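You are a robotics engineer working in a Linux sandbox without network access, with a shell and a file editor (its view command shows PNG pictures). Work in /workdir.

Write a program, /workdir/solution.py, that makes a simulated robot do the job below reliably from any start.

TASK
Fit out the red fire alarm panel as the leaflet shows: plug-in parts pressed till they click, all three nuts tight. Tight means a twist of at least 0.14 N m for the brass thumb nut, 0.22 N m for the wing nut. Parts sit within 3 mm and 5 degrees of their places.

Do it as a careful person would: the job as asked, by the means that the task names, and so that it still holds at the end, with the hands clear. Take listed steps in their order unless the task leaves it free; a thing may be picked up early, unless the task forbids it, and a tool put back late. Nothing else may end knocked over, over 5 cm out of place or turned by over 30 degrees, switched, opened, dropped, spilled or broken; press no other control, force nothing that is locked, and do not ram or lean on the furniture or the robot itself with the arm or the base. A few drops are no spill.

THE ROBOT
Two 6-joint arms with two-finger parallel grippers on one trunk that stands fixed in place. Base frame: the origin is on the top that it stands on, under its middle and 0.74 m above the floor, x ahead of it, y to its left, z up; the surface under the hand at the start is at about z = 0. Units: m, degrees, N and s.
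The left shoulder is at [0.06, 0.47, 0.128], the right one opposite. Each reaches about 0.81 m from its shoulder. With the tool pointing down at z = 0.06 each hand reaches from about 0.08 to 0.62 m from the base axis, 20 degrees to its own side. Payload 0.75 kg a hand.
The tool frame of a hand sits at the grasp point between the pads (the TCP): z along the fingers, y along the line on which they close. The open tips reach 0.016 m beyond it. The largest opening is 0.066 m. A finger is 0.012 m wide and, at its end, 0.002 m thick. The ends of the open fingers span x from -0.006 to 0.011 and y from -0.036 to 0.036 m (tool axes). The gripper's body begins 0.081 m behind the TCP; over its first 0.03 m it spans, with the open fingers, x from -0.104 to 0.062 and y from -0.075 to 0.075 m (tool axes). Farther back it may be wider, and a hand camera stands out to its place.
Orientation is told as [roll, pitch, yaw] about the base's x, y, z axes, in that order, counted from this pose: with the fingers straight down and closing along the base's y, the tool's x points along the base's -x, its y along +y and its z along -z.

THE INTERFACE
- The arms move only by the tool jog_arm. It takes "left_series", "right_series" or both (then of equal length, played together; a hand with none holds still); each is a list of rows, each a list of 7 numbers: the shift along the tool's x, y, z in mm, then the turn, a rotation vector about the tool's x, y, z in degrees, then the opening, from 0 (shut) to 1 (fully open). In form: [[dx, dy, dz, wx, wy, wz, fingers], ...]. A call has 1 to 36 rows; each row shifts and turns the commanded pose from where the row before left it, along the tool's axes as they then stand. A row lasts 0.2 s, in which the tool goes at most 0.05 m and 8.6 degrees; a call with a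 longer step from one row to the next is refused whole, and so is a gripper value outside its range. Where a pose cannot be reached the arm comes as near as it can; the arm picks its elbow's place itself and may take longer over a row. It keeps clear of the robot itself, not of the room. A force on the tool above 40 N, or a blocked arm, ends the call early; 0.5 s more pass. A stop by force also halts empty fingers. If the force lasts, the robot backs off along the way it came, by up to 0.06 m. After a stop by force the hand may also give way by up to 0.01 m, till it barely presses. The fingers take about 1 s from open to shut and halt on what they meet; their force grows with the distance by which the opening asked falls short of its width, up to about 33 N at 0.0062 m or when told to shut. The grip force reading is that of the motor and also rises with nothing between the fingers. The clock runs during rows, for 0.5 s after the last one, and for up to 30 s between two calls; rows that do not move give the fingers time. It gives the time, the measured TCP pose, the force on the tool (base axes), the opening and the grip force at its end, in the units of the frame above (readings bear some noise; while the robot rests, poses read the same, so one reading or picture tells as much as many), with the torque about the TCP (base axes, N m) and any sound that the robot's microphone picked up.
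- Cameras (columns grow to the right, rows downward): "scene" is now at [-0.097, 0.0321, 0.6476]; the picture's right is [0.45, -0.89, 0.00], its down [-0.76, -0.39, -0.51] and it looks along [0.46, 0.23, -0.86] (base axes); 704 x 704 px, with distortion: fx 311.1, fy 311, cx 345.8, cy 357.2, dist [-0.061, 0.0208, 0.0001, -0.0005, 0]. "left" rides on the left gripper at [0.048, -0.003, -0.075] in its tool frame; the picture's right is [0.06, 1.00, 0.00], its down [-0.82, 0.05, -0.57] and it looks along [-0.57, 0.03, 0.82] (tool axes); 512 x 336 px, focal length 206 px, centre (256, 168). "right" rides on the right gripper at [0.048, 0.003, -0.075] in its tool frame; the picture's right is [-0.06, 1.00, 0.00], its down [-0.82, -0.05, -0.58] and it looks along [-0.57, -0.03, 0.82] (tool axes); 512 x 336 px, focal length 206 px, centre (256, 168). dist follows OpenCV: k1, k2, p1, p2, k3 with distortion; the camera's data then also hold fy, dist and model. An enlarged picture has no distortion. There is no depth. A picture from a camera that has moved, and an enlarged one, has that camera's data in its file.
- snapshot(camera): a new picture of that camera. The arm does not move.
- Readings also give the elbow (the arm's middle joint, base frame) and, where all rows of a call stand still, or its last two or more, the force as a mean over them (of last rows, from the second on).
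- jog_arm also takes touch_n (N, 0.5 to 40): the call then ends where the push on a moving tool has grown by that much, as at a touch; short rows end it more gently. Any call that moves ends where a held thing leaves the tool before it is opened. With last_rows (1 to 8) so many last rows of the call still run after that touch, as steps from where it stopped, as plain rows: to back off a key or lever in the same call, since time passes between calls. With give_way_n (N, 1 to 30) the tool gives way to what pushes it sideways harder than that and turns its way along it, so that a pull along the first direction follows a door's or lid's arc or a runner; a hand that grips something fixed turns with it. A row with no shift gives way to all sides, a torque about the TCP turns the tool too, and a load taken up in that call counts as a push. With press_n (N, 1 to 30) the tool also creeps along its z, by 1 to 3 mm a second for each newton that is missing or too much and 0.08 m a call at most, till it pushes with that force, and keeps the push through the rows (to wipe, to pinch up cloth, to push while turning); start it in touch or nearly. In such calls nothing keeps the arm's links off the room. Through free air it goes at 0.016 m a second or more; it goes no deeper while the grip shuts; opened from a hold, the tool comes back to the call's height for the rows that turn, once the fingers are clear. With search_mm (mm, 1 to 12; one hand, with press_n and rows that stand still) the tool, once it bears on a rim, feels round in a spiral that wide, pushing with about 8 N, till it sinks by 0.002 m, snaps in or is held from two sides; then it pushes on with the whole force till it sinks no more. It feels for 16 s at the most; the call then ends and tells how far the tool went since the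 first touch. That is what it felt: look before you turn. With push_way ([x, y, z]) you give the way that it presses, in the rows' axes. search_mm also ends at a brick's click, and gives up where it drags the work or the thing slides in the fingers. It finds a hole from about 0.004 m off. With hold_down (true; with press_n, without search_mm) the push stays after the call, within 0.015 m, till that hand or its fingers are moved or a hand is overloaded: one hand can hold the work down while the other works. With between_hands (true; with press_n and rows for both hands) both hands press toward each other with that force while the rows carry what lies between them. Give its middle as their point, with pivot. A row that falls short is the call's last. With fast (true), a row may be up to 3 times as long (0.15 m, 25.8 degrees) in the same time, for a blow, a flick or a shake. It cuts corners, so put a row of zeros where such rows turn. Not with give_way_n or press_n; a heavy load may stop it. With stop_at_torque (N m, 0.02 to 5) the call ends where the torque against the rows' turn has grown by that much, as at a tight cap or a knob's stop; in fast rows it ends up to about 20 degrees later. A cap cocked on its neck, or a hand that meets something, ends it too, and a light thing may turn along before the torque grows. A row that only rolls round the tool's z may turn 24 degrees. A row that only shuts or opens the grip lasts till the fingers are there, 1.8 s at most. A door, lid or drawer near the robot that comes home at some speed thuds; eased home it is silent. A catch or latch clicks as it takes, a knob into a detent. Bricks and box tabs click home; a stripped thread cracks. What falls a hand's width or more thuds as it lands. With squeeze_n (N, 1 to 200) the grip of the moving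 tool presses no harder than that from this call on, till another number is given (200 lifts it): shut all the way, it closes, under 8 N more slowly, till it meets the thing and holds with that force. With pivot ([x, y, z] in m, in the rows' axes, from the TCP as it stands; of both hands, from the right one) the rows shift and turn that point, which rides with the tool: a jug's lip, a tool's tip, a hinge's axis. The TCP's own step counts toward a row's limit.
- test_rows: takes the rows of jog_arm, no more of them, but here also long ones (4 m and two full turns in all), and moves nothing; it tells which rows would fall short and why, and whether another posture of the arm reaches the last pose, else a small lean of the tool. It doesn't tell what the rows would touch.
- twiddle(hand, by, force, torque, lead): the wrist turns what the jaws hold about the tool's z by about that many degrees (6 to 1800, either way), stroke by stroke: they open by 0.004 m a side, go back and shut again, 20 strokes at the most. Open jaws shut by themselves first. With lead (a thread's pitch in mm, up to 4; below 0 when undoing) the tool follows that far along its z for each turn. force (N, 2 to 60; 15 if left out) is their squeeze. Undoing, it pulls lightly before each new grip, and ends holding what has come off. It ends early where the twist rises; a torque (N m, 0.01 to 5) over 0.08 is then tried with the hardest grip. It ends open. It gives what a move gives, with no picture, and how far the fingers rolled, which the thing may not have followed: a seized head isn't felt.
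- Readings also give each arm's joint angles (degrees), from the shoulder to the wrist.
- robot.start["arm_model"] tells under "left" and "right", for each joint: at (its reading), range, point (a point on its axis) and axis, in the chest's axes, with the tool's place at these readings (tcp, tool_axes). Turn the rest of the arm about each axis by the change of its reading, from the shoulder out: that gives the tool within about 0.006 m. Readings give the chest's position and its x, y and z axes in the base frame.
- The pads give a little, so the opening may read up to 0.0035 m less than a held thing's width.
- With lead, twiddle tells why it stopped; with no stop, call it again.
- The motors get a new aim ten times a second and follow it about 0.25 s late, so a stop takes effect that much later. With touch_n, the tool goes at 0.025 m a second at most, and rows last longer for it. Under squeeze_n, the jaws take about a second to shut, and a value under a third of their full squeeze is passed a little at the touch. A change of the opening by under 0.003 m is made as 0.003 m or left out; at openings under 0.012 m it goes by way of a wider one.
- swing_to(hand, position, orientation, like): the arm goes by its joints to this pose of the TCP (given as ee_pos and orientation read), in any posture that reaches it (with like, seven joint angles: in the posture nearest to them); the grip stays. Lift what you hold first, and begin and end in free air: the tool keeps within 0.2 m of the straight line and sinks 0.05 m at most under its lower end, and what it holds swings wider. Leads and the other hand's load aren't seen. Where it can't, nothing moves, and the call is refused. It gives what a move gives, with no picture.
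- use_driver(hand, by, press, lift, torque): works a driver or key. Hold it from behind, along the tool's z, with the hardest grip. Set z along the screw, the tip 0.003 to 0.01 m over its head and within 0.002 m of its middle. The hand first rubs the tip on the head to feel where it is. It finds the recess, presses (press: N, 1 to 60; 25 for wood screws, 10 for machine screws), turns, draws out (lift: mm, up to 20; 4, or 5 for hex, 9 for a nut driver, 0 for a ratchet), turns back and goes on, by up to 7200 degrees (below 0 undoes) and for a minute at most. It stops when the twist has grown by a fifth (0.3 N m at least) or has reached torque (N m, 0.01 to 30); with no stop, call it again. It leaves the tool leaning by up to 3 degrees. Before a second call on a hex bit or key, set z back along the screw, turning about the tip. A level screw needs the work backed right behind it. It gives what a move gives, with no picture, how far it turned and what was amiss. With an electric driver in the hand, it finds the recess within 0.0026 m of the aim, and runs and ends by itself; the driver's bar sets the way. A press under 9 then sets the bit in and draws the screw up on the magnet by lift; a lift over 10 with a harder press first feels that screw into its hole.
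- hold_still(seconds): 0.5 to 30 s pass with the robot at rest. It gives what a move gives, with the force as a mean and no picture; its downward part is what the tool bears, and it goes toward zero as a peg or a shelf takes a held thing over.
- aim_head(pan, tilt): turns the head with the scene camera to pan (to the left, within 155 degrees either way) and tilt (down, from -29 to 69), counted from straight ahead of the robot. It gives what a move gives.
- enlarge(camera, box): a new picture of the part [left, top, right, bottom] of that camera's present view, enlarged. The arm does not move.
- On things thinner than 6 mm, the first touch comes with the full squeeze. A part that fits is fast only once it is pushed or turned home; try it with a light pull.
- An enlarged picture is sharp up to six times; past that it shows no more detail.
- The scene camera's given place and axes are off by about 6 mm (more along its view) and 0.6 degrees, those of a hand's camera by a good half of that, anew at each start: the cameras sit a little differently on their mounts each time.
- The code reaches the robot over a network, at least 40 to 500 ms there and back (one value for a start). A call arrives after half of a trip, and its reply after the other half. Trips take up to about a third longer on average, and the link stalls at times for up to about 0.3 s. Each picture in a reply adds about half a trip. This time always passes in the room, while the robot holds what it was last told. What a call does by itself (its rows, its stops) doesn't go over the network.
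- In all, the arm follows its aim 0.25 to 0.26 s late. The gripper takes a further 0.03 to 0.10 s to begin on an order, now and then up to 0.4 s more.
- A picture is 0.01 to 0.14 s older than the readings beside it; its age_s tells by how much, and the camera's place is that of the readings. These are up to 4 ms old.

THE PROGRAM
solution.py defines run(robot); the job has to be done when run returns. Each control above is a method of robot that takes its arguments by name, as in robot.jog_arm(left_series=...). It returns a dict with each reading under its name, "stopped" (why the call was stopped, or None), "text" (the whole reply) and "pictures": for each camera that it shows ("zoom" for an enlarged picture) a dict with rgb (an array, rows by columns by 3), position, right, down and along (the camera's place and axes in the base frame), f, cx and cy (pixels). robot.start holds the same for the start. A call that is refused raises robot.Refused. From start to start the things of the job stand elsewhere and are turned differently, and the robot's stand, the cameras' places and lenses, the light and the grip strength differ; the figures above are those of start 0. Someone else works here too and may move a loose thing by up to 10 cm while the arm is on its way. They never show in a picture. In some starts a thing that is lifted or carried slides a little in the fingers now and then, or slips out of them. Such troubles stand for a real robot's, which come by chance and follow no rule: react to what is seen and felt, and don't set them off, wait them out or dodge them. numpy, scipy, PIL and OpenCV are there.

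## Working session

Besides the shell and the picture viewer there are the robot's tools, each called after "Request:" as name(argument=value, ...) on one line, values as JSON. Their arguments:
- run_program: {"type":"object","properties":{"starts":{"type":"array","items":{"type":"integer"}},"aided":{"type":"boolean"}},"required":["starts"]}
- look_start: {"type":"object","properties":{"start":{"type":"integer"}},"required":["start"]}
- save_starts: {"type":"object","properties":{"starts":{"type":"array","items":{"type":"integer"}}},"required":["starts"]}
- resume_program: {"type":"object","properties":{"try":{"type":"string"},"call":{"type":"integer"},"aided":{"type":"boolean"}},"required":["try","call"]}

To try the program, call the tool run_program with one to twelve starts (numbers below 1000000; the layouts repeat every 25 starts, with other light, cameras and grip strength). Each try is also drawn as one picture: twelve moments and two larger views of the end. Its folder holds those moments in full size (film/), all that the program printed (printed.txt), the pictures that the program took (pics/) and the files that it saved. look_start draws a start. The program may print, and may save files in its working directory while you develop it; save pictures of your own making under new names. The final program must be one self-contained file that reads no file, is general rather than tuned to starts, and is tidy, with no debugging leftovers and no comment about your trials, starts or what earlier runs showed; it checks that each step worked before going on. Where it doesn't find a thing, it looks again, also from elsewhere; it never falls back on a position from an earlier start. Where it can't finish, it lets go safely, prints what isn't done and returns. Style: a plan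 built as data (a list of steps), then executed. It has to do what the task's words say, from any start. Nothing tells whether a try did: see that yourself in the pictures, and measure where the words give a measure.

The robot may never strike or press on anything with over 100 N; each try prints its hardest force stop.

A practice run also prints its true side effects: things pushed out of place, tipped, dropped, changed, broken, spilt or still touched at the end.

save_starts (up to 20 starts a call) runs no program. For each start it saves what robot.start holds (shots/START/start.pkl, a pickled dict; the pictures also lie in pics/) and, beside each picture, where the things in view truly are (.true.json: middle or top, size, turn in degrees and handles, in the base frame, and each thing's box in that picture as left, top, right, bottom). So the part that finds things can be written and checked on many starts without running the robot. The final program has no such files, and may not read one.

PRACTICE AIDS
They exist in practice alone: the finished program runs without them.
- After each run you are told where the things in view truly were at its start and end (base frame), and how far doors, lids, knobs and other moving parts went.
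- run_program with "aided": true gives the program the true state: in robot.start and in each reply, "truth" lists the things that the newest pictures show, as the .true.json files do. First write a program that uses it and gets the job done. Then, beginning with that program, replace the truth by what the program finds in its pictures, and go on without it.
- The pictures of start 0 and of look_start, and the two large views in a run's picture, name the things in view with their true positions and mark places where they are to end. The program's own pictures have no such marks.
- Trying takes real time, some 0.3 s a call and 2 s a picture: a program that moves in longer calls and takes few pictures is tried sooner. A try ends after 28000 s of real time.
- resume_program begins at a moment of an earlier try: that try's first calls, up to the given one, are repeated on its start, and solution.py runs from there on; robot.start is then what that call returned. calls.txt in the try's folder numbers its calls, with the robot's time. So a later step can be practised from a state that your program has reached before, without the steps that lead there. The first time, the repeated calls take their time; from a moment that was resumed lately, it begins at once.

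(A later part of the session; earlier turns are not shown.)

View /workdir/tmp/a.jpg

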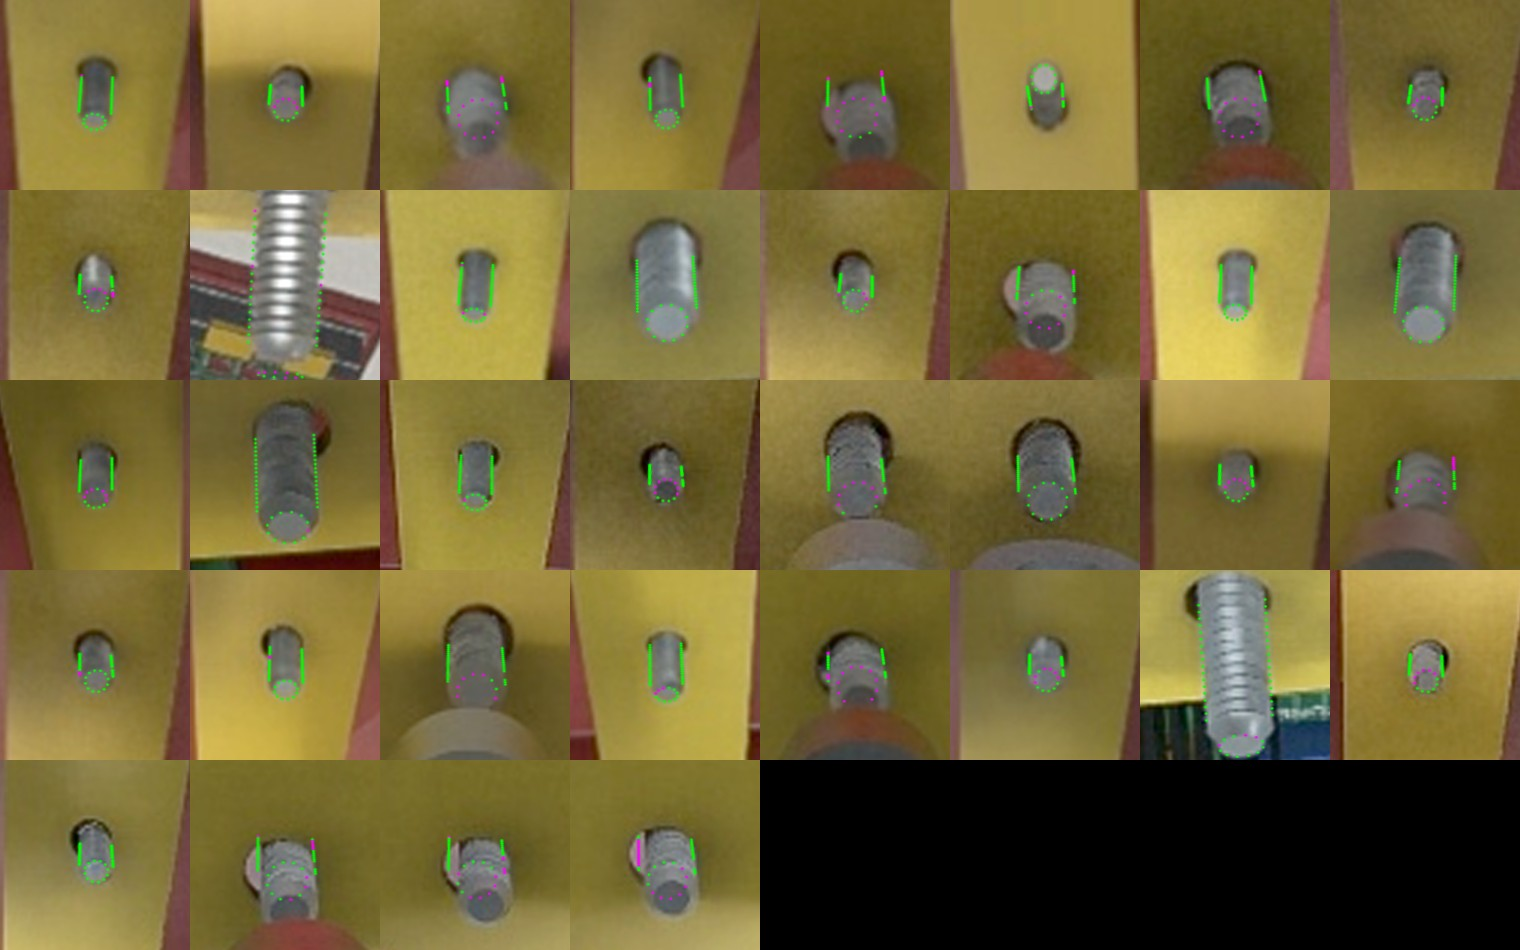

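```bash
cd /workdir; ls; ls src dev; wc -l src/*.py
```

```text
__pycache__
dev
pics
runs
shots
solution.py
src
start0
tmp
trace.txt
dev:
base.py
crop.py
e1.py
e10.py
e11.py
e12.py
e13.py
e14.py
e15.py
e2.py
e3.py
e4.py
e5.py
e6.py
e7.py
e8.py
e9.py
ed.py
extra.pkl
fit0.py
helpers.py
lib.py
maps.py
models0.py
models1.py
models2.py
mont.py
replay.py
show.py
smap.py
t1.py
t2.py
t_find.py
t_lag.py
t_marks.py
t_plan.py
t_survey.py
tags.py
trace.py
x17.py
x18.py
x19.py
x20.py

src:
a_geometry.py
b_solids.py
c_models.py
d_vision.py
e_kinematics.py
f_arm.py
g_calibration.py
h_clearance.py
i_survey.py
j_planning.py
k_job.py
l_plan.py
   109 src/a_geometry.py
   102 src/b_solids.py
   240 src/c_models.py
   367 src/d_vision.py
    46 src/e_kinematics.py
   282 src/f_arm.py
   142 src/g_calibration.py
    64 src/h_clearance.py
   252 src/i_survey.py
   425 src/j_planning.py
   638 src/k_job.py
    37 src/l_plan.py
  2704 total
```

```bash
cd /workdir; cat src/k_job.py
```

```text
# ---------------------------------------------------------------------------
# The job: skills for one part at a time, and what to do when one of them fails.
# ---------------------------------------------------------------------------

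SCENERY = (CASE, NEIGHBOUR, LEAFLET, BOARD, MAT, REST)
SEARCH_ORDER = (*SCENERY, STRAP, BATTERY, BATTERY, SUPPLY, DISPLAY, BLUE_PLUG, CARD, CARD, ORANGE_PLUG, YELLOW_PLUG, FUSE, FUSE,
                THUMB_NUT, THUMB_NUT, WHITE_PLUG, BUZZER, RELAY, RELAY, WING_NUT)
LOOKOUTS = tuple(np.array([x, y, 0]) for x in (0.38, 0.25, 0.51, 0.12, 0.62) for y in (0, -0.38, 0.38))
MOST_MOVES, MOST_MISHAPS, MOST_STROKES = 60, 15, 30
TIGHT_MARGINS = ((2, 0.17), (7, 0.1))    # so many readings in a row are to be so much over the twist that is asked
FLIPS = (np.eye(4), turn(z=math.pi), turn(y=math.pi), turn(x=math.pi))


class Job:
    def __init__(self, robot):
        self.robot, self.head = robot, Head(robot)
        self.arms = [Arm(robot, side) for side in ("left", "right")]
        self.things = [Thing(kind) for kind in SEARCH_ORDER]
        self.case, self.stale = self.of_kind(CASE)[0], False
        self.case.fitted = True

    def of_kind(self, kind):
        return [thing for thing in self.things if thing.kind is kind]

    def others(self, thing):
        return [other for other in self.things if other is not thing]

    def held_by(self, arm):
        return next((thing for thing in self.things if thing.holder is arm), None)

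    def around(self, thing, point=None):
        return bodies_near(self.others(thing), thing.middle if point is None else point)

    def nearest_arm(self, point):
        return min(self.arms, key=lambda arm: norm(arm.shoulder[:3, 3] - point))

    def seat(self, step):
        return self.of_kind(step.base)[0].T @ shift(*np.multiply(step.place, MM))

    def sits(self, T, step):
        """Whether a part in this pose is in its seat, though it may not be home yet."""
        off = inverse(self.seat(step)) @ T
        square = step.twist or (off @ step.kind.likenesses)[:, 0, 0].max() > math.cos(6 * DEG)
        return square and norm(off[:2, 3]) < 3 * MM and off[2, 3] < step.entered * MM and lean(T) < (6 if step.twist or step.clicks else 3.5) * DEG

    def move_panel(self, step):
        for thing in self.things:
            thing.T = step @ thing.T if thing.fitted else thing.T

    # Moving ------------------------------------------------------------------

    def travel(self, arm, goal, jaws=None):
        """Takes a hand to a pose; out of a tight place and into one it goes slowly and straight."""
        load, fixed = self.held_by(arm), obstacles(self.things)
        if np.isnan(joint_angles(arm.shoulder, goal)).any():
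            raise Trouble(f"out of the {arm.side} arm's reach")
        own = carried_blocks(arm, jaws or arm.opening, load)
        if rise := headroom(arm, arm.tool, own, fixed):
            arm.slide(shift(z=rise) @ arm.tool, stride=0.015)
        arm.jaws, above = jaws or arm.jaws, shift(z=(rise := headroom(arm, goal, own, fixed))) @ goal
        try:
            arm.go(travel_path(arm, q := joint_angles(arm.shoulder, above), own, fixed))
            arm.swing(q)
            if rise:
                arm.settle(above, 1.2 * MM)
                arm.slide(goal, stride=0.015)
        except Trouble:
            if load is None or arm.holds(load.width):
                arm.shunned.append(goal)
            raise

    def park(self, arm):
        goal = pose((0.24, math.copysign(0.5, arm.shoulder[1, 3]), 0.3), TOOL_DOWN)
        if not arm.is_at(goal, 0.02):
            self.travel(arm, goal)

    def use(self, arm):
        """Clears the other arm away."""
        self.park(self.arms[1 - self.arms.index(arm)])
        return arm

    # Looking -----------------------------------------------------------------

    def survey(self, kinds=SEARCH_ORDER):
        """Checks from the head where the loose things are, and looks for those that are not there."""
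        for arm in self.arms:
            self.park(arm)
        survey, self.stale = Survey(self.head.survey(), self.things), False
        if not self.case.examined:
            self.find_panel(survey)
        loose = [t for t in self.things if t.kind in kinds and not t.holder and not t.fitted]
        for thing in placed(loose):
            survey.confirm(thing)
        for anywhere in (False, True):
            for thing in loose:
                if thing.T is None:
                    survey.find(thing, survey.GOOD if anywhere or thing.kind in SCENERY else survey.SURE, anywhere)
        return survey

    def find_panel(self, survey):
        """Finds the case; if it has been shifted, so has all that is in it."""
        found = Thing(CASE)
        Survey(survey.views, []).find(found, survey.GOOD)
        if self.case.T is None:
            self.case.T = found.T
        elif found.T is not None and found.T[:3, 0] @ self.case.T[:3, 0] > 0.7:
            self.move_panel(upright(found.T, self.case.T[2, 3]) @ inverse(upright(self.case.T)))
        self.case.examined = self.case.T is not None

    def seek(self, thing):
        """Looks for a thing with a hand's camera where it was last seen, then from the head, then all over the bench."""
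        if thing.last_seen is not None:
            self.look_round(thing, thing.last_seen[:3, 3] * (1, 1, 0))
        if thing.T is None:
            survey = self.survey()
            if thing.T is None:
                survey.find(thing, survey.FAIR, True, tries=32)
        for spot in LOOKOUTS:
            if thing.T is None:
                self.look_round(thing, spot + (0, self.case.T[1, 3], 0))
        if thing.T is None:
            raise Trouble(f"no {thing.kind.name} is in sight")

    def look_round(self, thing, spot):
        arm = self.nearest_arm(spot)
        if (goal := overlook(arm, spot, self.things)) is not None:
            self.travel(self.use(arm), goal, FULL_OPENING)
            survey = Survey([arm.look(spot + y * goal[:3, 1], 0.09) for y in (0, -0.14, 0.14)], self.things)
            survey.find(thing, survey.FAIR, True)

    def find_case(self):
        """Starts the calibration with the case as the head sees it."""
        views = self.survey(SCENERY[:3]).views
        if self.case.T is None:
            raise Trouble("the panel case is not in sight")
        calibration = Calibration([*self.arms, self.head], upright(self.case.T, 0))
        for view in sorted(views, key=lambda v: norm(v.pixels(self.case.middle) - v.centre)):
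            if view.inside(view.pixels(apply(calibration.case, CASE.shape.points))).mean() > 0.3:
                calibration.sight_case(self.head, view, CASE.shape)
        return calibration

    def prepare(self):
        """Finds the case, calibrates the cameras and the arms on it, and then finds everything else."""
        calibration = self.find_case()
        for arm in self.arms:
            self.calibrate(self.use(arm), calibration)
        self.case.T = calibration.case
        for thing in self.others(self.case):
            thing.T = None
        self.survey()
        for thing in self.things:
            if thing.T is None and thing.kind.grips:
                with contextlib.suppress(Trouble):
                    self.seek(thing)
        return True

    def calibrate(self, arm, calibration):
        unseen = blocks(np.eye(4), spans([span(400, 0, 700, 2000, 0, 90)]))
        arm.jaws = FULL_OPENING
        for q in calibration.best_postures(arm, outlooks(arm, calibration.case), 7):
            with contextlib.suppress(Trouble):
                arm.go(travel_path(arm, q, carried_blocks(arm, arm.jaws, None), np.vstack([obstacles(self.things), unseen])))
                calibration.sight_case(arm, arm.look(self.case.middle, 0.26), CASE.shape)
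        views, openings = [], []
        for jaws in (0.05, 0.03, 0.012):
            arm.grip(jaws)
            views.append(arm.look(apply(arm.tool, (0, 0, 5 * MM)), 0.026))
            openings.append(arm.opening)
        calibration.sight_fingers(arm, views, openings)
        arm.jaws = FULL_OPENING

    def sight(self, arm, thing, earlier=(), reach=8 * MM):
        """Fits a lying thing in a new picture from a hand and in earlier ones; gives the new picture."""
        kind, others, ground = thing.kind, self.around(thing), ground_at(self.others(thing), thing.middle)
        view = arm.look(thing.middle, norm(kind.size) / 2 + reach + 8 * MM)
        views, spreads = [*earlier, view], (7, 3.5, 1.8, 1.0)
        tips = 3 * DEG if kind is BOARD or kind.size.max() < 0.07 else DEG
        stiffness = doubt((5 * MM, 5 * MM, 2 * MM), (tips, tips, 10 * DEG))

        def settle(shape, T):
            found = refine(views, shape, T, stiffness, others, spreads)
            return Fit(found.T, found.score - borrowed(view, shape, found.T, others))

        def best(shape, poses, keep):
            starts = [T for _, T in search(view, shape, poses, reach, others, 0.6 * MM, keep)]
            return max((settle(shape, T) for T in starts), key=lambda f: f.score, default=Fit(thing.T))

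        def put_down(T):
            middle = apply(T, kind.middle)
            height = apply(kind.resting(T, 0, 0, ground), kind.middle)[2]
            return kind.resting(T, *view.on_level(view.pixels(middle), height)[:2], ground)

        if apply(thing.T, kind.corners)[:, 2].min() < -MM:
            thing.T = put_down(thing.T)
        fit = settle(thing.shape, thing.T)
        if fit.score < 0.6 or not earlier:
            turns = (0,) if kind.turns > 2 and lean(thing.T) < 0.5 else (0, -6, 6)
            poses = [nudged(thing.T, np.r_[0, 0, 0, 0, 0, a * DEG], thing.middle) for a in turns]
            fit = max(fit, best(thing.shape, poses, 2), key=lambda f: f.score - 0.03 * (f is not fit))
        if fit.score < (0.4 if thing.examined else 0.55) and kind not in SUPPORTS:
            poses = [kind.resting(turn(z=a * DEG) @ rest, *thing.middle[:2], ground) for rest in kind.rests
                     for a in range(0, 180 if kind.marked else 360, 12)]
            anew = best(kind.shape, poses, 6)
            if anew.score < 0.55:
                anew = fit_leaning(view, kind.shape, anew, functools.partial(settle, kind.shape), others, 0.6 * MM)
            if anew.score > fit.score + 0.08:
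                fit, thing.votes, thing.examined = anew, None, False
        flat, lowest = put_down(levelled(fit.T)), apply(fit.T, kind.corners)[:, 2].min() - ground
        level = norm(difference(flat, fit.T) * (0, 0, 25, 1, 1, 0)) < 9 * DEG
        if level or 0 < lowest < 5 * MM:
            stiffness = doubt((5 * MM, 5 * MM, 0.2 * MM), (0.2 * DEG, 0.2 * DEG, 10 * DEG))
            flat = settle(thing.shape, flat if level else put_down(fit.T))
            fit = max(fit, flat, key=lambda f: f.score + (0.1 if kind is WING_NUT else 0.05) * (f is flat))
        if fit.score < (0.3 if earlier else 0.36):
            thing.doubt()
            self.stale |= thing.T is None
            raise Trouble(f"the {kind.name} is not where it was")
        thing.T = fit.T
        return view

    def tell_way_up(self, thing, view, T):
        """Adds what a view shows of a block's marks to what earlier ones did; gives the turn that its pose then needs."""
        if not thing.kind.marked or (thing.kind is BATTERY and abs(T[2, 1]) < 0.7):
            return FLIPS[0]
        middle, others = pose(thing.kind.middle), self.around(thing, apply(T, thing.kind.middle))
        flips = [middle @ flip @ inverse(middle) for flip in FLIPS]
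        votes = np.array([mark_evidence(view, thing.kind.close, T @ flip, others) for flip in flips])
        best = votes.argmax() if thing.votes is None else ((votes := votes + 0.75 * thing.votes) + (0.03, 0, 0, 0)).argmax()
        thing.votes = votes[np.arange(4) ^ best]
        return flips[best] if best else FLIPS[0]

    def examine(self, arm, thing, near):
        """Looks at a thing aslant, for its exact place, its way up and the places of its neighbours."""
        self.travel(arm, viewpoint(arm, thing, self.others(thing), near), FULL_OPENING)
        wide, surroundings = arm.look(), thing.blocks[None] + np.r_[0, 0, 0, [0.04] * 3, [0] * 9]
        for other in placed(self.others(thing)):
            if not other.fitted and clearance(surroundings, other.blocks)[0] < 0:
                stiffness = doubt((4 * MM, 4 * MM, 0.5 * MM), (0.5 * DEG, 0.5 * DEG, 2 * DEG))
                for _, T in search(wide, other.shape, [other.T], 9 * MM, self.around(other), keep=1):
                    fit = refine([wide], other.shape, T, stiffness, self.around(other), guess=other.T)
                    other.T = fit.T if fit.score > 0.45 and fit.count > 25 else other.T
        view = self.sight(arm, thing, reach=0.014)
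        thing.T, thing.examined = thing.T @ self.tell_way_up(thing, view, thing.T), True

    def sight_held(self, arm, thing, view):
        """Fits the held thing, which may have slid along the pads."""
        tool, slid = arm.tool, difference(thing.grasp, thing.gripped) * (1, 0, 1, 0, 1, 0)
        guess, others = tool @ nudged(thing.gripped, slid), self.around(thing, tool[:3, 3])
        stiffness = doubt((2 * MM, 0.6 * MM, 2 * MM), (2 * DEG, 4 * DEG, 1.5 * DEG), tool)
        fit = first = refine([view], thing.shape, tool @ thing.grasp, stiffness, others, (5, 2.5, 1.3, 0.9), guess)
        if fit.score < 0.55:
            pads = tool @ pose((PAD_MIDDLE, 0, TIP - 2 * MM))
            poses = [pads @ turn(y=a * DEG) @ shift(z=z * MM) @ inverse(pads) @ guess for a in (0, -8, 8, -18, 18, -30, 30) for z in (0, -4, 4)]
            for _, T in search(view, thing.shape, poses, 5 * MM, others, 0.5 * MM, 5, level=False):
                along_pads = tool @ nudged(thing.gripped, difference(inverse(tool) @ T, thing.gripped) * (1, 0, 1, 0, 1, 0))
                other = refine([view], thing.shape, T, stiffness, others, (4, 2, 1.3, 0.9), along_pads)
                other.score = other.score * min(other.count / max(first.count, 1), 1) ** 0.5 - 0.1
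                fit = max(fit, other, key=lambda f: f.score)
        if fit.score > 0.3:
            thing.grasp = inverse(tool) @ fit.T

    def look_at_held(self, arm, thing, beyond=0.0):
        if not arm.holds(thing.width):
            raise Trouble(f"the {thing.kind.name} is not in the fingers")
        middle = apply(shift(z=-beyond / 2) @ arm.tool @ thing.grasp, thing.kind.middle)
        view = arm.look(middle, norm(thing.kind.size) / 2 + beyond / 2 + 0.01)
        if not thing.askew:
            self.sight_held(arm, thing, view)
        return view

    def sight_panel(self, views, step):
        """Fits the case or the board in close views, and then the sharp edges inside the case if they matter."""
        stiffness, spreads = doubt((1.5 * MM, 1.5 * MM, 0.5 * MM), (0.15 * DEG, 0.15 * DEG, 0.5 * DEG)), (5, 2.5, 1.3, 0.9)

        def fit_of(base, shape, reach=0):
            others = [t.body for t in self.others(base) if t.fitted and t is not self.case]
< truncated lines 277-335 >
...hing.T = thing.T @ self.tell_way_up(thing, views[0], thing.T)
        if has_changed():
            return
        tips = apply(goal(), [(x * MM, y * arm.jaws / 2, TIP) for x in (-1, 10) for y in (-1, 1)])[:, 2].min()
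        bottom, top = np.percentile(apply(thing.T, thing.kind.corners)[:, 2] - tips, (0, 100))
        above = min(top + 3 * MM, HOVER - 5 * MM)
        arm.slide(goal(above + 3 * MM))
        self.sight(arm, thing, views)
        if has_changed():
            return
        arm.shunned.append(goal())
        self.reach_round(arm, thing, goal(), above)
        if (thing.kind is CARD and bottom > -1.6 * MM) or (thing.kind is WING_NUT and lean(thing.T) > 0.5):
            arm.touch_down(2 * MM - min(bottom, 0))
            arm.relax()
        self.close_on(arm, thing, route.width, 30 if route.askew else 5)
        miss = difference(inverse(arm.tool) @ thing.T, route.grasp) * (1, route.askew, 1, 0, 1, 0)
        thing.holder, thing.gripped, thing.grasp, thing.failures = arm, route.grasp, nudged(route.grasp, miss), 0
        thing.askew, thing.width = route.askew, round(arm.opening / MM) + 2 if route.askew else route.width
        arm.slide(shift(z=HOVER) @ arm.tool, stride=0.015, learn=False)
        self.look_at_held(arm, thing)
        arm.shunned.pop()

    def reach_round(self, arm, thing, goal, above):
        """Lowers the open fingers round a thing."""
        arm.clicked = False
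        arm.lower(goal, above, 1.1 * MM, stride=7 * MM)
        miss = difference(goal, arm.tool)[:3]
        if miss[2] < -2.5 * MM or (np.abs(miss @ goal[:3, :3]) > np.array([4, 3.5, 5]) * MM).any():
            raise Trouble(f"the fingers did not get round the {thing.kind.name}")

    def close_on(self, arm, thing, width, leeway=5):
        jaws = arm.jaws
        arm.grip(0)
        if not arm.holds(width, leeway):
            arm.grip(jaws)
            thing.examined = False
            raise Trouble(f"the fingers missed the {thing.kind.name}")

    def let_go(self, arm, thing, T):
        arm.relax()
        arm.grip(opening_for(thing.width) * MM)
        thing.T, thing.holder = T, None
        arm.slide(raised(arm.tool, HOVER), stride=0.015, learn=False)

    def set_down(self, thing, station):
        arm = thing.holder
        self.travel(arm, shift(z=0.03) @ station @ inverse(thing.grasp))
        self.look_at_held(arm, thing)
        goal = station @ inverse(thing.grasp)
        arm.slide(shift(z=8 * MM) @ goal)
        arm.lower(shift(z=-1.8 * MM) @ goal, 5 * MM, 2 * MM, stride=3.5 * MM)
        if thing.askew or thing.failures or thing.kind is WING_NUT or np.abs(station[2, :3]).max() < 0.999:
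            thing.examined, thing.votes = False, None
        if station[2, 2] > 0.5:
            station = thing.kind.resting(levelled(station), *station[:2, 3], ground_at(self.things, station[:3, 3]))
        self.let_go(arm, thing, shift(*(arm.tool @ thing.grasp)[:2, 3] - station[:2, 3]) @ station)

    def height(self, thing, step):
        """How far the held part still is over its seat."""
        return (thing.holder.tool @ thing.grasp)[2, 3] - self.seat(step)[2, 3]

    def enter(self, thing, step, turned):
        """Guides a held part into the mouth of its seat, and lowers it till it meets something."""
        arm, mouth = thing.holder, step.depth * MM

        def goal(height):
            return shift(z=height) @ self.seat(step) @ turned @ inverse(thing.grasp)

        def bottom():
            return (arm.tool @ thing.grasp)[:3, 3]

        def look(beyond):
            view = self.look_at_held(arm, thing, beyond)
            if beyond > 0.02 and (flip := self.tell_way_up(thing, view, arm.tool @ thing.grasp)) is not FLIPS[0]:
                thing.grasp, thing.gripped, thing.T = thing.grasp @ flip, thing.gripped @ flip, thing.T @ flip
                raise Trouble(f"the {thing.kind.name} is held the wrong way round")
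            view.screens.append((thing.shape, arm.tool @ thing.grasp))
            return view

        def is_in():
            deep = self.height(thing, step) < max(step.entered * MM, 0.4 * mouth)
            return arm.clicked or (deep and norm((bottom() - self.seat(step)[:3, 3])[:2]) < 3.5 * MM)

        self.travel(arm, goal(mouth + 0.022))
        views = [look(0.03)]
        self.sight_panel(views, step)
        arm.slide(goal(mouth + 7 * MM))
        for _ in range(3):
            views[1:] = [look(0.015)]
            self.sight_panel(views, step)
            if arm.is_at(goal(self.height(thing, step)), 1.8 * MM, bottom()):
                break
            arm.settle(goal(mouth + 7 * MM), MM, bottom(), tries=2)
        arm.lower(goal(mouth - 2 * MM), 3.5 * MM, 0.45 * MM, bottom)
        arm.touch_down(self.height(thing, step) + 0.5 * MM)
        if not is_in():
            arm.feel_round()
            arm.touch_down(self.height(thing, step) + 0.5 * MM)
        if not arm.clicked:
            self.look_at_held(arm, thing)
        if not is_in():
            raise Trouble(f"the {thing.kind.name} did not enter its seat")

    def snap_in(self, thing, step):
        """Presses a held part home; one that does not click is left to the fingertips only if it stands straight in its socket."""
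        arm = thing.holder
        arm.press_home()
        if not arm.clicked:
            self.look_at_held(arm, thing)
            if self.height(thing, step) < -2 * MM or not self.sits(arm.tool @ thing.grasp, step):
                raise Trouble(f"the {thing.kind.name} went awry in its socket")

    def insert(self, thing, step, turned):
        arm = thing.holder
        arm.clicked, thing.failures = False, thing.failures + 1
        thing.bound_for = shift(z=step.entered / 2 * MM) @ self.seat(step) @ turned
        try:
            self.enter(thing, step, turned)
            if step.clicks:
                self.snap_in(thing, step)
        except Trouble:
            if not (step.clicks and arm.clicked):
                raise
        height = self.height(thing, step) if step.twist else 2 * MM * (step.clicks and not arm.clicked)
        thing.fitted, thing.failures = True, 0
        self.let_go(arm, thing, shift(z=height) @ self.seat(step) @ turned)
        if not step.twist and not step.clicks:
            self.sight_seated(arm, thing, step)
        thing.secured = arm.clicked if step.clicks else not step.twist

    def secure(self, thing, step):
        """Tightens a nut, presses a plug-in part home, or looks whether another part sits well."""
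        if step.twist:
            self.tighten(thing, step)
        elif step.clicks:
            self.push_home(thing, step)
        else:
            arm = self.use(self.nearest_arm(thing.middle))
            self.travel(arm, viewpoint(arm, thing, self.others(thing), arm.joints), FULL_OPENING)
            self.sight_seated(arm, thing, step)
        thing.secured = True

    def push_home(self, thing, step):
        """Presses with the fingertips on a part that stands in its socket; one that will not click is taken out again."""
        thing.failures += 1
        if thing.failures > 2:
            thing.fitted, thing.examined = False, False
            raise Trouble(f"the {thing.kind.name} is stuck in its socket")
        arm, tool = fingertip_on(self.arms, self.others(thing), thing)
        self.travel(self.use(arm), shift(z=0.02) @ thing.T @ tool, 0.04)
        self.sight_seated(arm, thing, step)
        arm.grip(0)
        arm.clicked = False
        arm.slide(shift(z=8 * MM) @ thing.T @ tool)
        arm.lower(thing.T @ tool, 4 * MM, 0.7 * MM, lambda: apply(arm.tool, (PAD_MIDDLE, 0, TIP)))
        with contextlib.suppress(Trouble):
            arm.touch_down(6 * MM)
            arm.press_home()
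        arm.relax()
        arm.slide(shift(z=HOVER) @ arm.tool, stride=0.015, learn=False)
        if not arm.clicked:
            raise Trouble(f"the {thing.kind.name} did not click")
        thing.T = pose(self.seat(step)[:3, 3], thing.T)

    def tighten(self, nut, step):
        """Runs a nut down its stud by rolls of the wrist, till the twist is well over what is asked."""
        wrench = Wrench(self.arms, self.others(nut), nut)
        arm, jaws, was_tight = self.use(wrench.arm), opening_for(wrench.sweep) * MM, False
        self.travel(arm, shift(z=0.025) @ wrench.start(), jaws)
        for _ in range(MOST_STROKES):
            self.sight_seated(arm, nut, step)
            goal = wrench.start()
            arm.roll(joint_angles(arm.shoulder, goal)[5] - arm.joints[5])
            if arm.tool[2, 3] - goal[2, 3] < 0.01:
                arm.settle(goal, 0.9 * MM, tries=3)
            self.reach_round(arm, nut, goal, 0.012)
            self.close_on(arm, nut, wrench.width)
            first, near_seat = arm.joints[5], was_tight or nut.T[2, 3] - self.seat(step)[2, 3] < 1.8 * MM
            arm.press(8 if near_seat else 3)
            was_tight = self.wind(arm, wrench, 5 * DEG if near_seat else 15 * DEG, step.twist)
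            turned = arm.joints[5] - first
            nut.T, nut.wound = nut.T @ turn(z=-turned) @ shift(z=-0.9 * MM * turned / 2 / math.pi), True
            arm.relax()
            arm.grip(jaws)
            if was_tight and near_seat:
                return arm.slide(shift(z=HOVER) @ arm.tool, stride=0.015, learn=False)
        raise Trouble(f"the {nut.kind.name} does not get tight")

    def wind(self, arm, wrench, stride, twist):
        """Rolls on to the end of a stroke; tells whether the nut got tight on the way."""
        while wrench.last - arm.joints[5] > 4 * DEG:
            if not arm.roll(min(wrench.last - arm.joints[5], MOST_ROWS * stride), stride, stop_at_torque=0.12):
                twists = []
                while len(twists) < 6 or (len(twists) < 30 and np.mean(twists[-3:]) > 0.15 and arm.joints[5] < wrench.last + 4 * DEG):
                    if not arm.holds(wrench.width):
                        raise Trouble(f"the fingers slipped off the {wrench.nut.kind.name}")
                    arm.roll(1.5 * DEG)
                    twists.append(arm.twist)
                    if any(sum(twists[-count:]) / count > twist + margin for count, margin in TIGHT_MARGINS):
                        return True
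        return False

    def recover(self):
        """Lifts the hands clear after a mishap, and takes note of what they no longer hold."""
        for arm in self.arms:
            thing = self.held_by(arm)
            with contextlib.suppress(Trouble, self.robot.Refused):
                if thing:
                    arm.grip(0)
                    if not arm.holds(thing.width):
                        self.note_fall(arm, thing)
                elif arm.jaws == 0:
                    arm.grip(min(arm.opening + SPARE_OPENING * MM, FULL_OPENING))
                if arm.tool[2, 3] < 0.15:
                    arm.relax()
                    arm.follow(arm.line(shift(z=0.03) @ arm.tool, stride=0.01), learn=False)

    def note_fall(self, arm, thing):
        """A thing that has left the fingers counts as last seen beneath them, or as in its seat till that is looked at."""
        T = arm.tool @ thing.grasp
        middle = apply(T, thing.kind.middle)
        thing.last_seen = thing.kind.resting(levelled(T), *middle[:2], ground_at(self.others(thing), middle))
        thing.fitted = thing.bound_for is not None and norm((T - thing.bound_for)[:2, 3]) < 0.015
        thing.holder, thing.T, thing.misses = None, thing.bound_for if thing.fitted else None, []
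        arm.grip(opening_for(thing.width) * MM)

    # One step of the plan ----------------------------------------------------

    def route(self, step):
        """The best route for a part that will do for a step, or else for one that is in its way."""
        def plan(thing, seat=None, things=self.things, askew=False):
            return Route(self.arms, things, thing, seat, step.tilt_cost, askew)

        seat = self.seat(step)
        if held := next((t for t in self.things if t.holder), None):
            route = plan(held, seat) if held.kind is step.kind and held.failures < 3 else None
            return route if route and route.works else plan(held)
        parts = [t for t in self.of_kind(step.kind) if not t.fitted]
        for part in parts:
            if part.T is None:
                self.seek(part)
        route = min((plan(t, seat) for t in parts), key=lambda r: (r.cost - 3 * r.thing.examined, r.thing.examined))
        if route.works or not route.thing.examined:
            return route
        for thing in parts:
            if (route := plan(thing, seat, askew=True)).works:
                return route
            for other in sorted(placed(self.others(thing)), key=lambda t: norm(t.middle - thing.middle))[:5]:
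                if other.kind.grips and not other.fitted and plan(thing, seat, self.others(other), True).works:
                    if (route := plan(other, askew=True)).works:
                        return route
        for thing in parts:
            thing.examined, self.stale = False, True
            thing.doubt()
        raise Trouble(f"no way to handle the {step.kind.name}")

    def advance(self, step):
        """Does the next piece of a step; tells whether the step is then done."""
        for thing in self.of_kind(step.kind):
            if thing.fitted and not thing.secured:
                self.secure(thing, step)
                return True
        if self.stale:
            self.survey()
        route = self.route(step)
        thing = route.thing
        if not thing.examined:
            arm = route.arm if route.works else self.nearest_arm(thing.middle)
            self.examine(self.use(arm), thing, joint_angles(arm.shoulder, thing.T @ inverse(route.grasp)) if route.works else arm.joints)
            thing.fitted = thing.kind is step.kind and thing.failures < 3 and self.sits(thing.T, step)
        elif not thing.holder:
            self.use(route.arm)
            self.pick(thing, route)
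        elif route.station is not None:
            self.set_down(thing, route.next_pose())
        else:
            self.insert(thing, step, inverse(self.seat(step)) @ route.next_pose())
        return thing.secured

    def persist(self, work):
        """Calls on a piece of work till it tells that it is done, recovering from what goes wrong; tells whether it got done."""
        mishaps = 0
        for _ in range(MOST_MOVES):
            try:
                if work():
                    return True
            except Exception as trouble:
                print(f"Mishap: {trouble}.")
                self.recover()
                if (mishaps := mishaps + 1) == MOST_MISHAPS:
                    break
        return False

    def withdraw(self):
        """Sets down what the hands still hold, and takes them clear of the work."""
        for thing in self.things:
            if thing.holder:
                self.set_down(thing, Route(self.arms, self.things, thing).next_pose())
        for arm in self.arms:
            self.park(arm)
        return True
```

```bash
cd /workdir; sed -n 272,340p src/k_job.py
```

```text
        """Fits the case or the board in close views, and then the sharp edges inside the case if they matter."""
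        stiffness, spreads = doubt((1.5 * MM, 1.5 * MM, 0.5 * MM), (0.15 * DEG, 0.15 * DEG, 0.5 * DEG)), (5, 2.5, 1.3, 0.9)

        def fit_of(base, shape, reach=0):
            others = [t.body for t in self.others(base) if t.fitted and t is not self.case]
            starts = [T for _, T in search(views[-1], shape, [base.T], reach, others, keep=2)] if reach else [base.T]
            return max((refine(views, shape, T, stiffness, others, spreads) for T in starts), key=lambda f: f.score, default=Fit(base.T))

        base = self.of_kind(step.base)[0]
        fit = fit_of(base, base.kind.shape)
        if fit.score < 0.42:
            fit = max(fit, fit_of(base, base.kind.shape, 0.012), key=lambda f: f.score - 0.08 * (f is not fit))
        if fit.score < 0.25:
            self.case.examined, self.stale = False, True
            raise Trouble("the panel is not where it was")
        self.move_panel(fit.T @ inverse(base.T))
        if (base is self.case or step.twist) and (fit := fit_of(self.case, CASE.close)).score > 0.42:
            self.move_panel(fit.T @ inverse(self.case.T))

    def fit_seated(self, view, thing, step):
        others, tips, spreads = self.around(thing), (0.5 if step.twist else 2) * DEG, (7, 3.5, 1.8, 1)
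        stiffness = doubt((1.2 * MM, 1.2 * MM, 2 * MM), (tips, tips, 8 * DEG))
        guess = pose((*self.seat(step)[:2, 3], thing.T[2, 3]), upright(thing.T))
        fit = refine([view], thing.shape, guess, stiffness, others, spreads)
        if fit.score < 0.5:
            yaws = range(0, 360 // thing.kind.turns if step.twist else 1, 15)
            poses = [shift(z=z * MM) @ guess @ turn(z=yaw * DEG) for z in ((0,) if thing.wound else (0, 5)) for yaw in yaws]
            fits = [refine([view], thing.shape, T, stiffness, others, spreads) for _, T in search(view, thing.shape, poses, 4 * MM, others)]
            fit = max([fit, *fits], key=lambda f: f.score - 0.05 * (f is not fit))
        return fit

    def sight_seated(self, arm, thing, step):
        """Fits a part in its seat, for its height and the way it points; one that is not there counts as loose again.

        A nut on its stud tells by itself how the panel has crept."""
        view = arm.look(thing.middle, norm(thing.kind.size) / 2 + 0.028)
        if step.twist and (fit := self.fit_seated(view, thing, step)).score > 0.4 and self.sits(fit.T, step):
            self.move_panel(shift(*(fit.T - self.seat(step))[:2, 3]))
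        else:
            self.sight_panel([view], step)
            fit = self.fit_seated(view, thing, step)
        if fit.score < 0.3 or not self.sits(fit.T, step):
            if not thing.wound:
                thing.T, thing.fitted, thing.examined = fit.T, False, False
            raise Trouble(f"the {thing.kind.name} is not in its seat")
        thing.T = upright(fit.T)

    # Handling ----------------------------------------------------------------

    def pick(self, thing, route):
        """Takes a thing up, unless it turns out to lie otherwise than planned."""
        arm, planned = route.arm, thing.T

        def goal(rise=0.0):
            return raised(thing.T @ inverse(route.grasp), rise)

        def has_changed():
            change = difference(thing.T @ pose(thing.kind.middle), planned @ pose(thing.kind.middle))
            turned = change[3:] * (1, 1, thing.kind.turns < 3 or lean(planned) > 0.5)
            return not thing.examined or norm(change[:3]) > 6 * MM or norm(turned) > 7 * DEG

        self.travel(arm, goal(HOVER), opening_for(route.width) * MM)
        views = [self.sight(arm, thing)]
        thing.T = thing.T @ self.tell_way_up(thing, views[0], thing.T)
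        if has_changed():
            return
        tips = apply(goal(), [(x * MM, y * arm.jaws / 2, TIP) for x in (-1, 10) for y in (-1, 1)])[:, 2].min()
        bottom, top = np.percentile(apply(thing.T, thing.kind.corners)[:, 2] - tips, (0, 100))
        above = min(top + 3 * MM, HOVER - 5 * MM)
```

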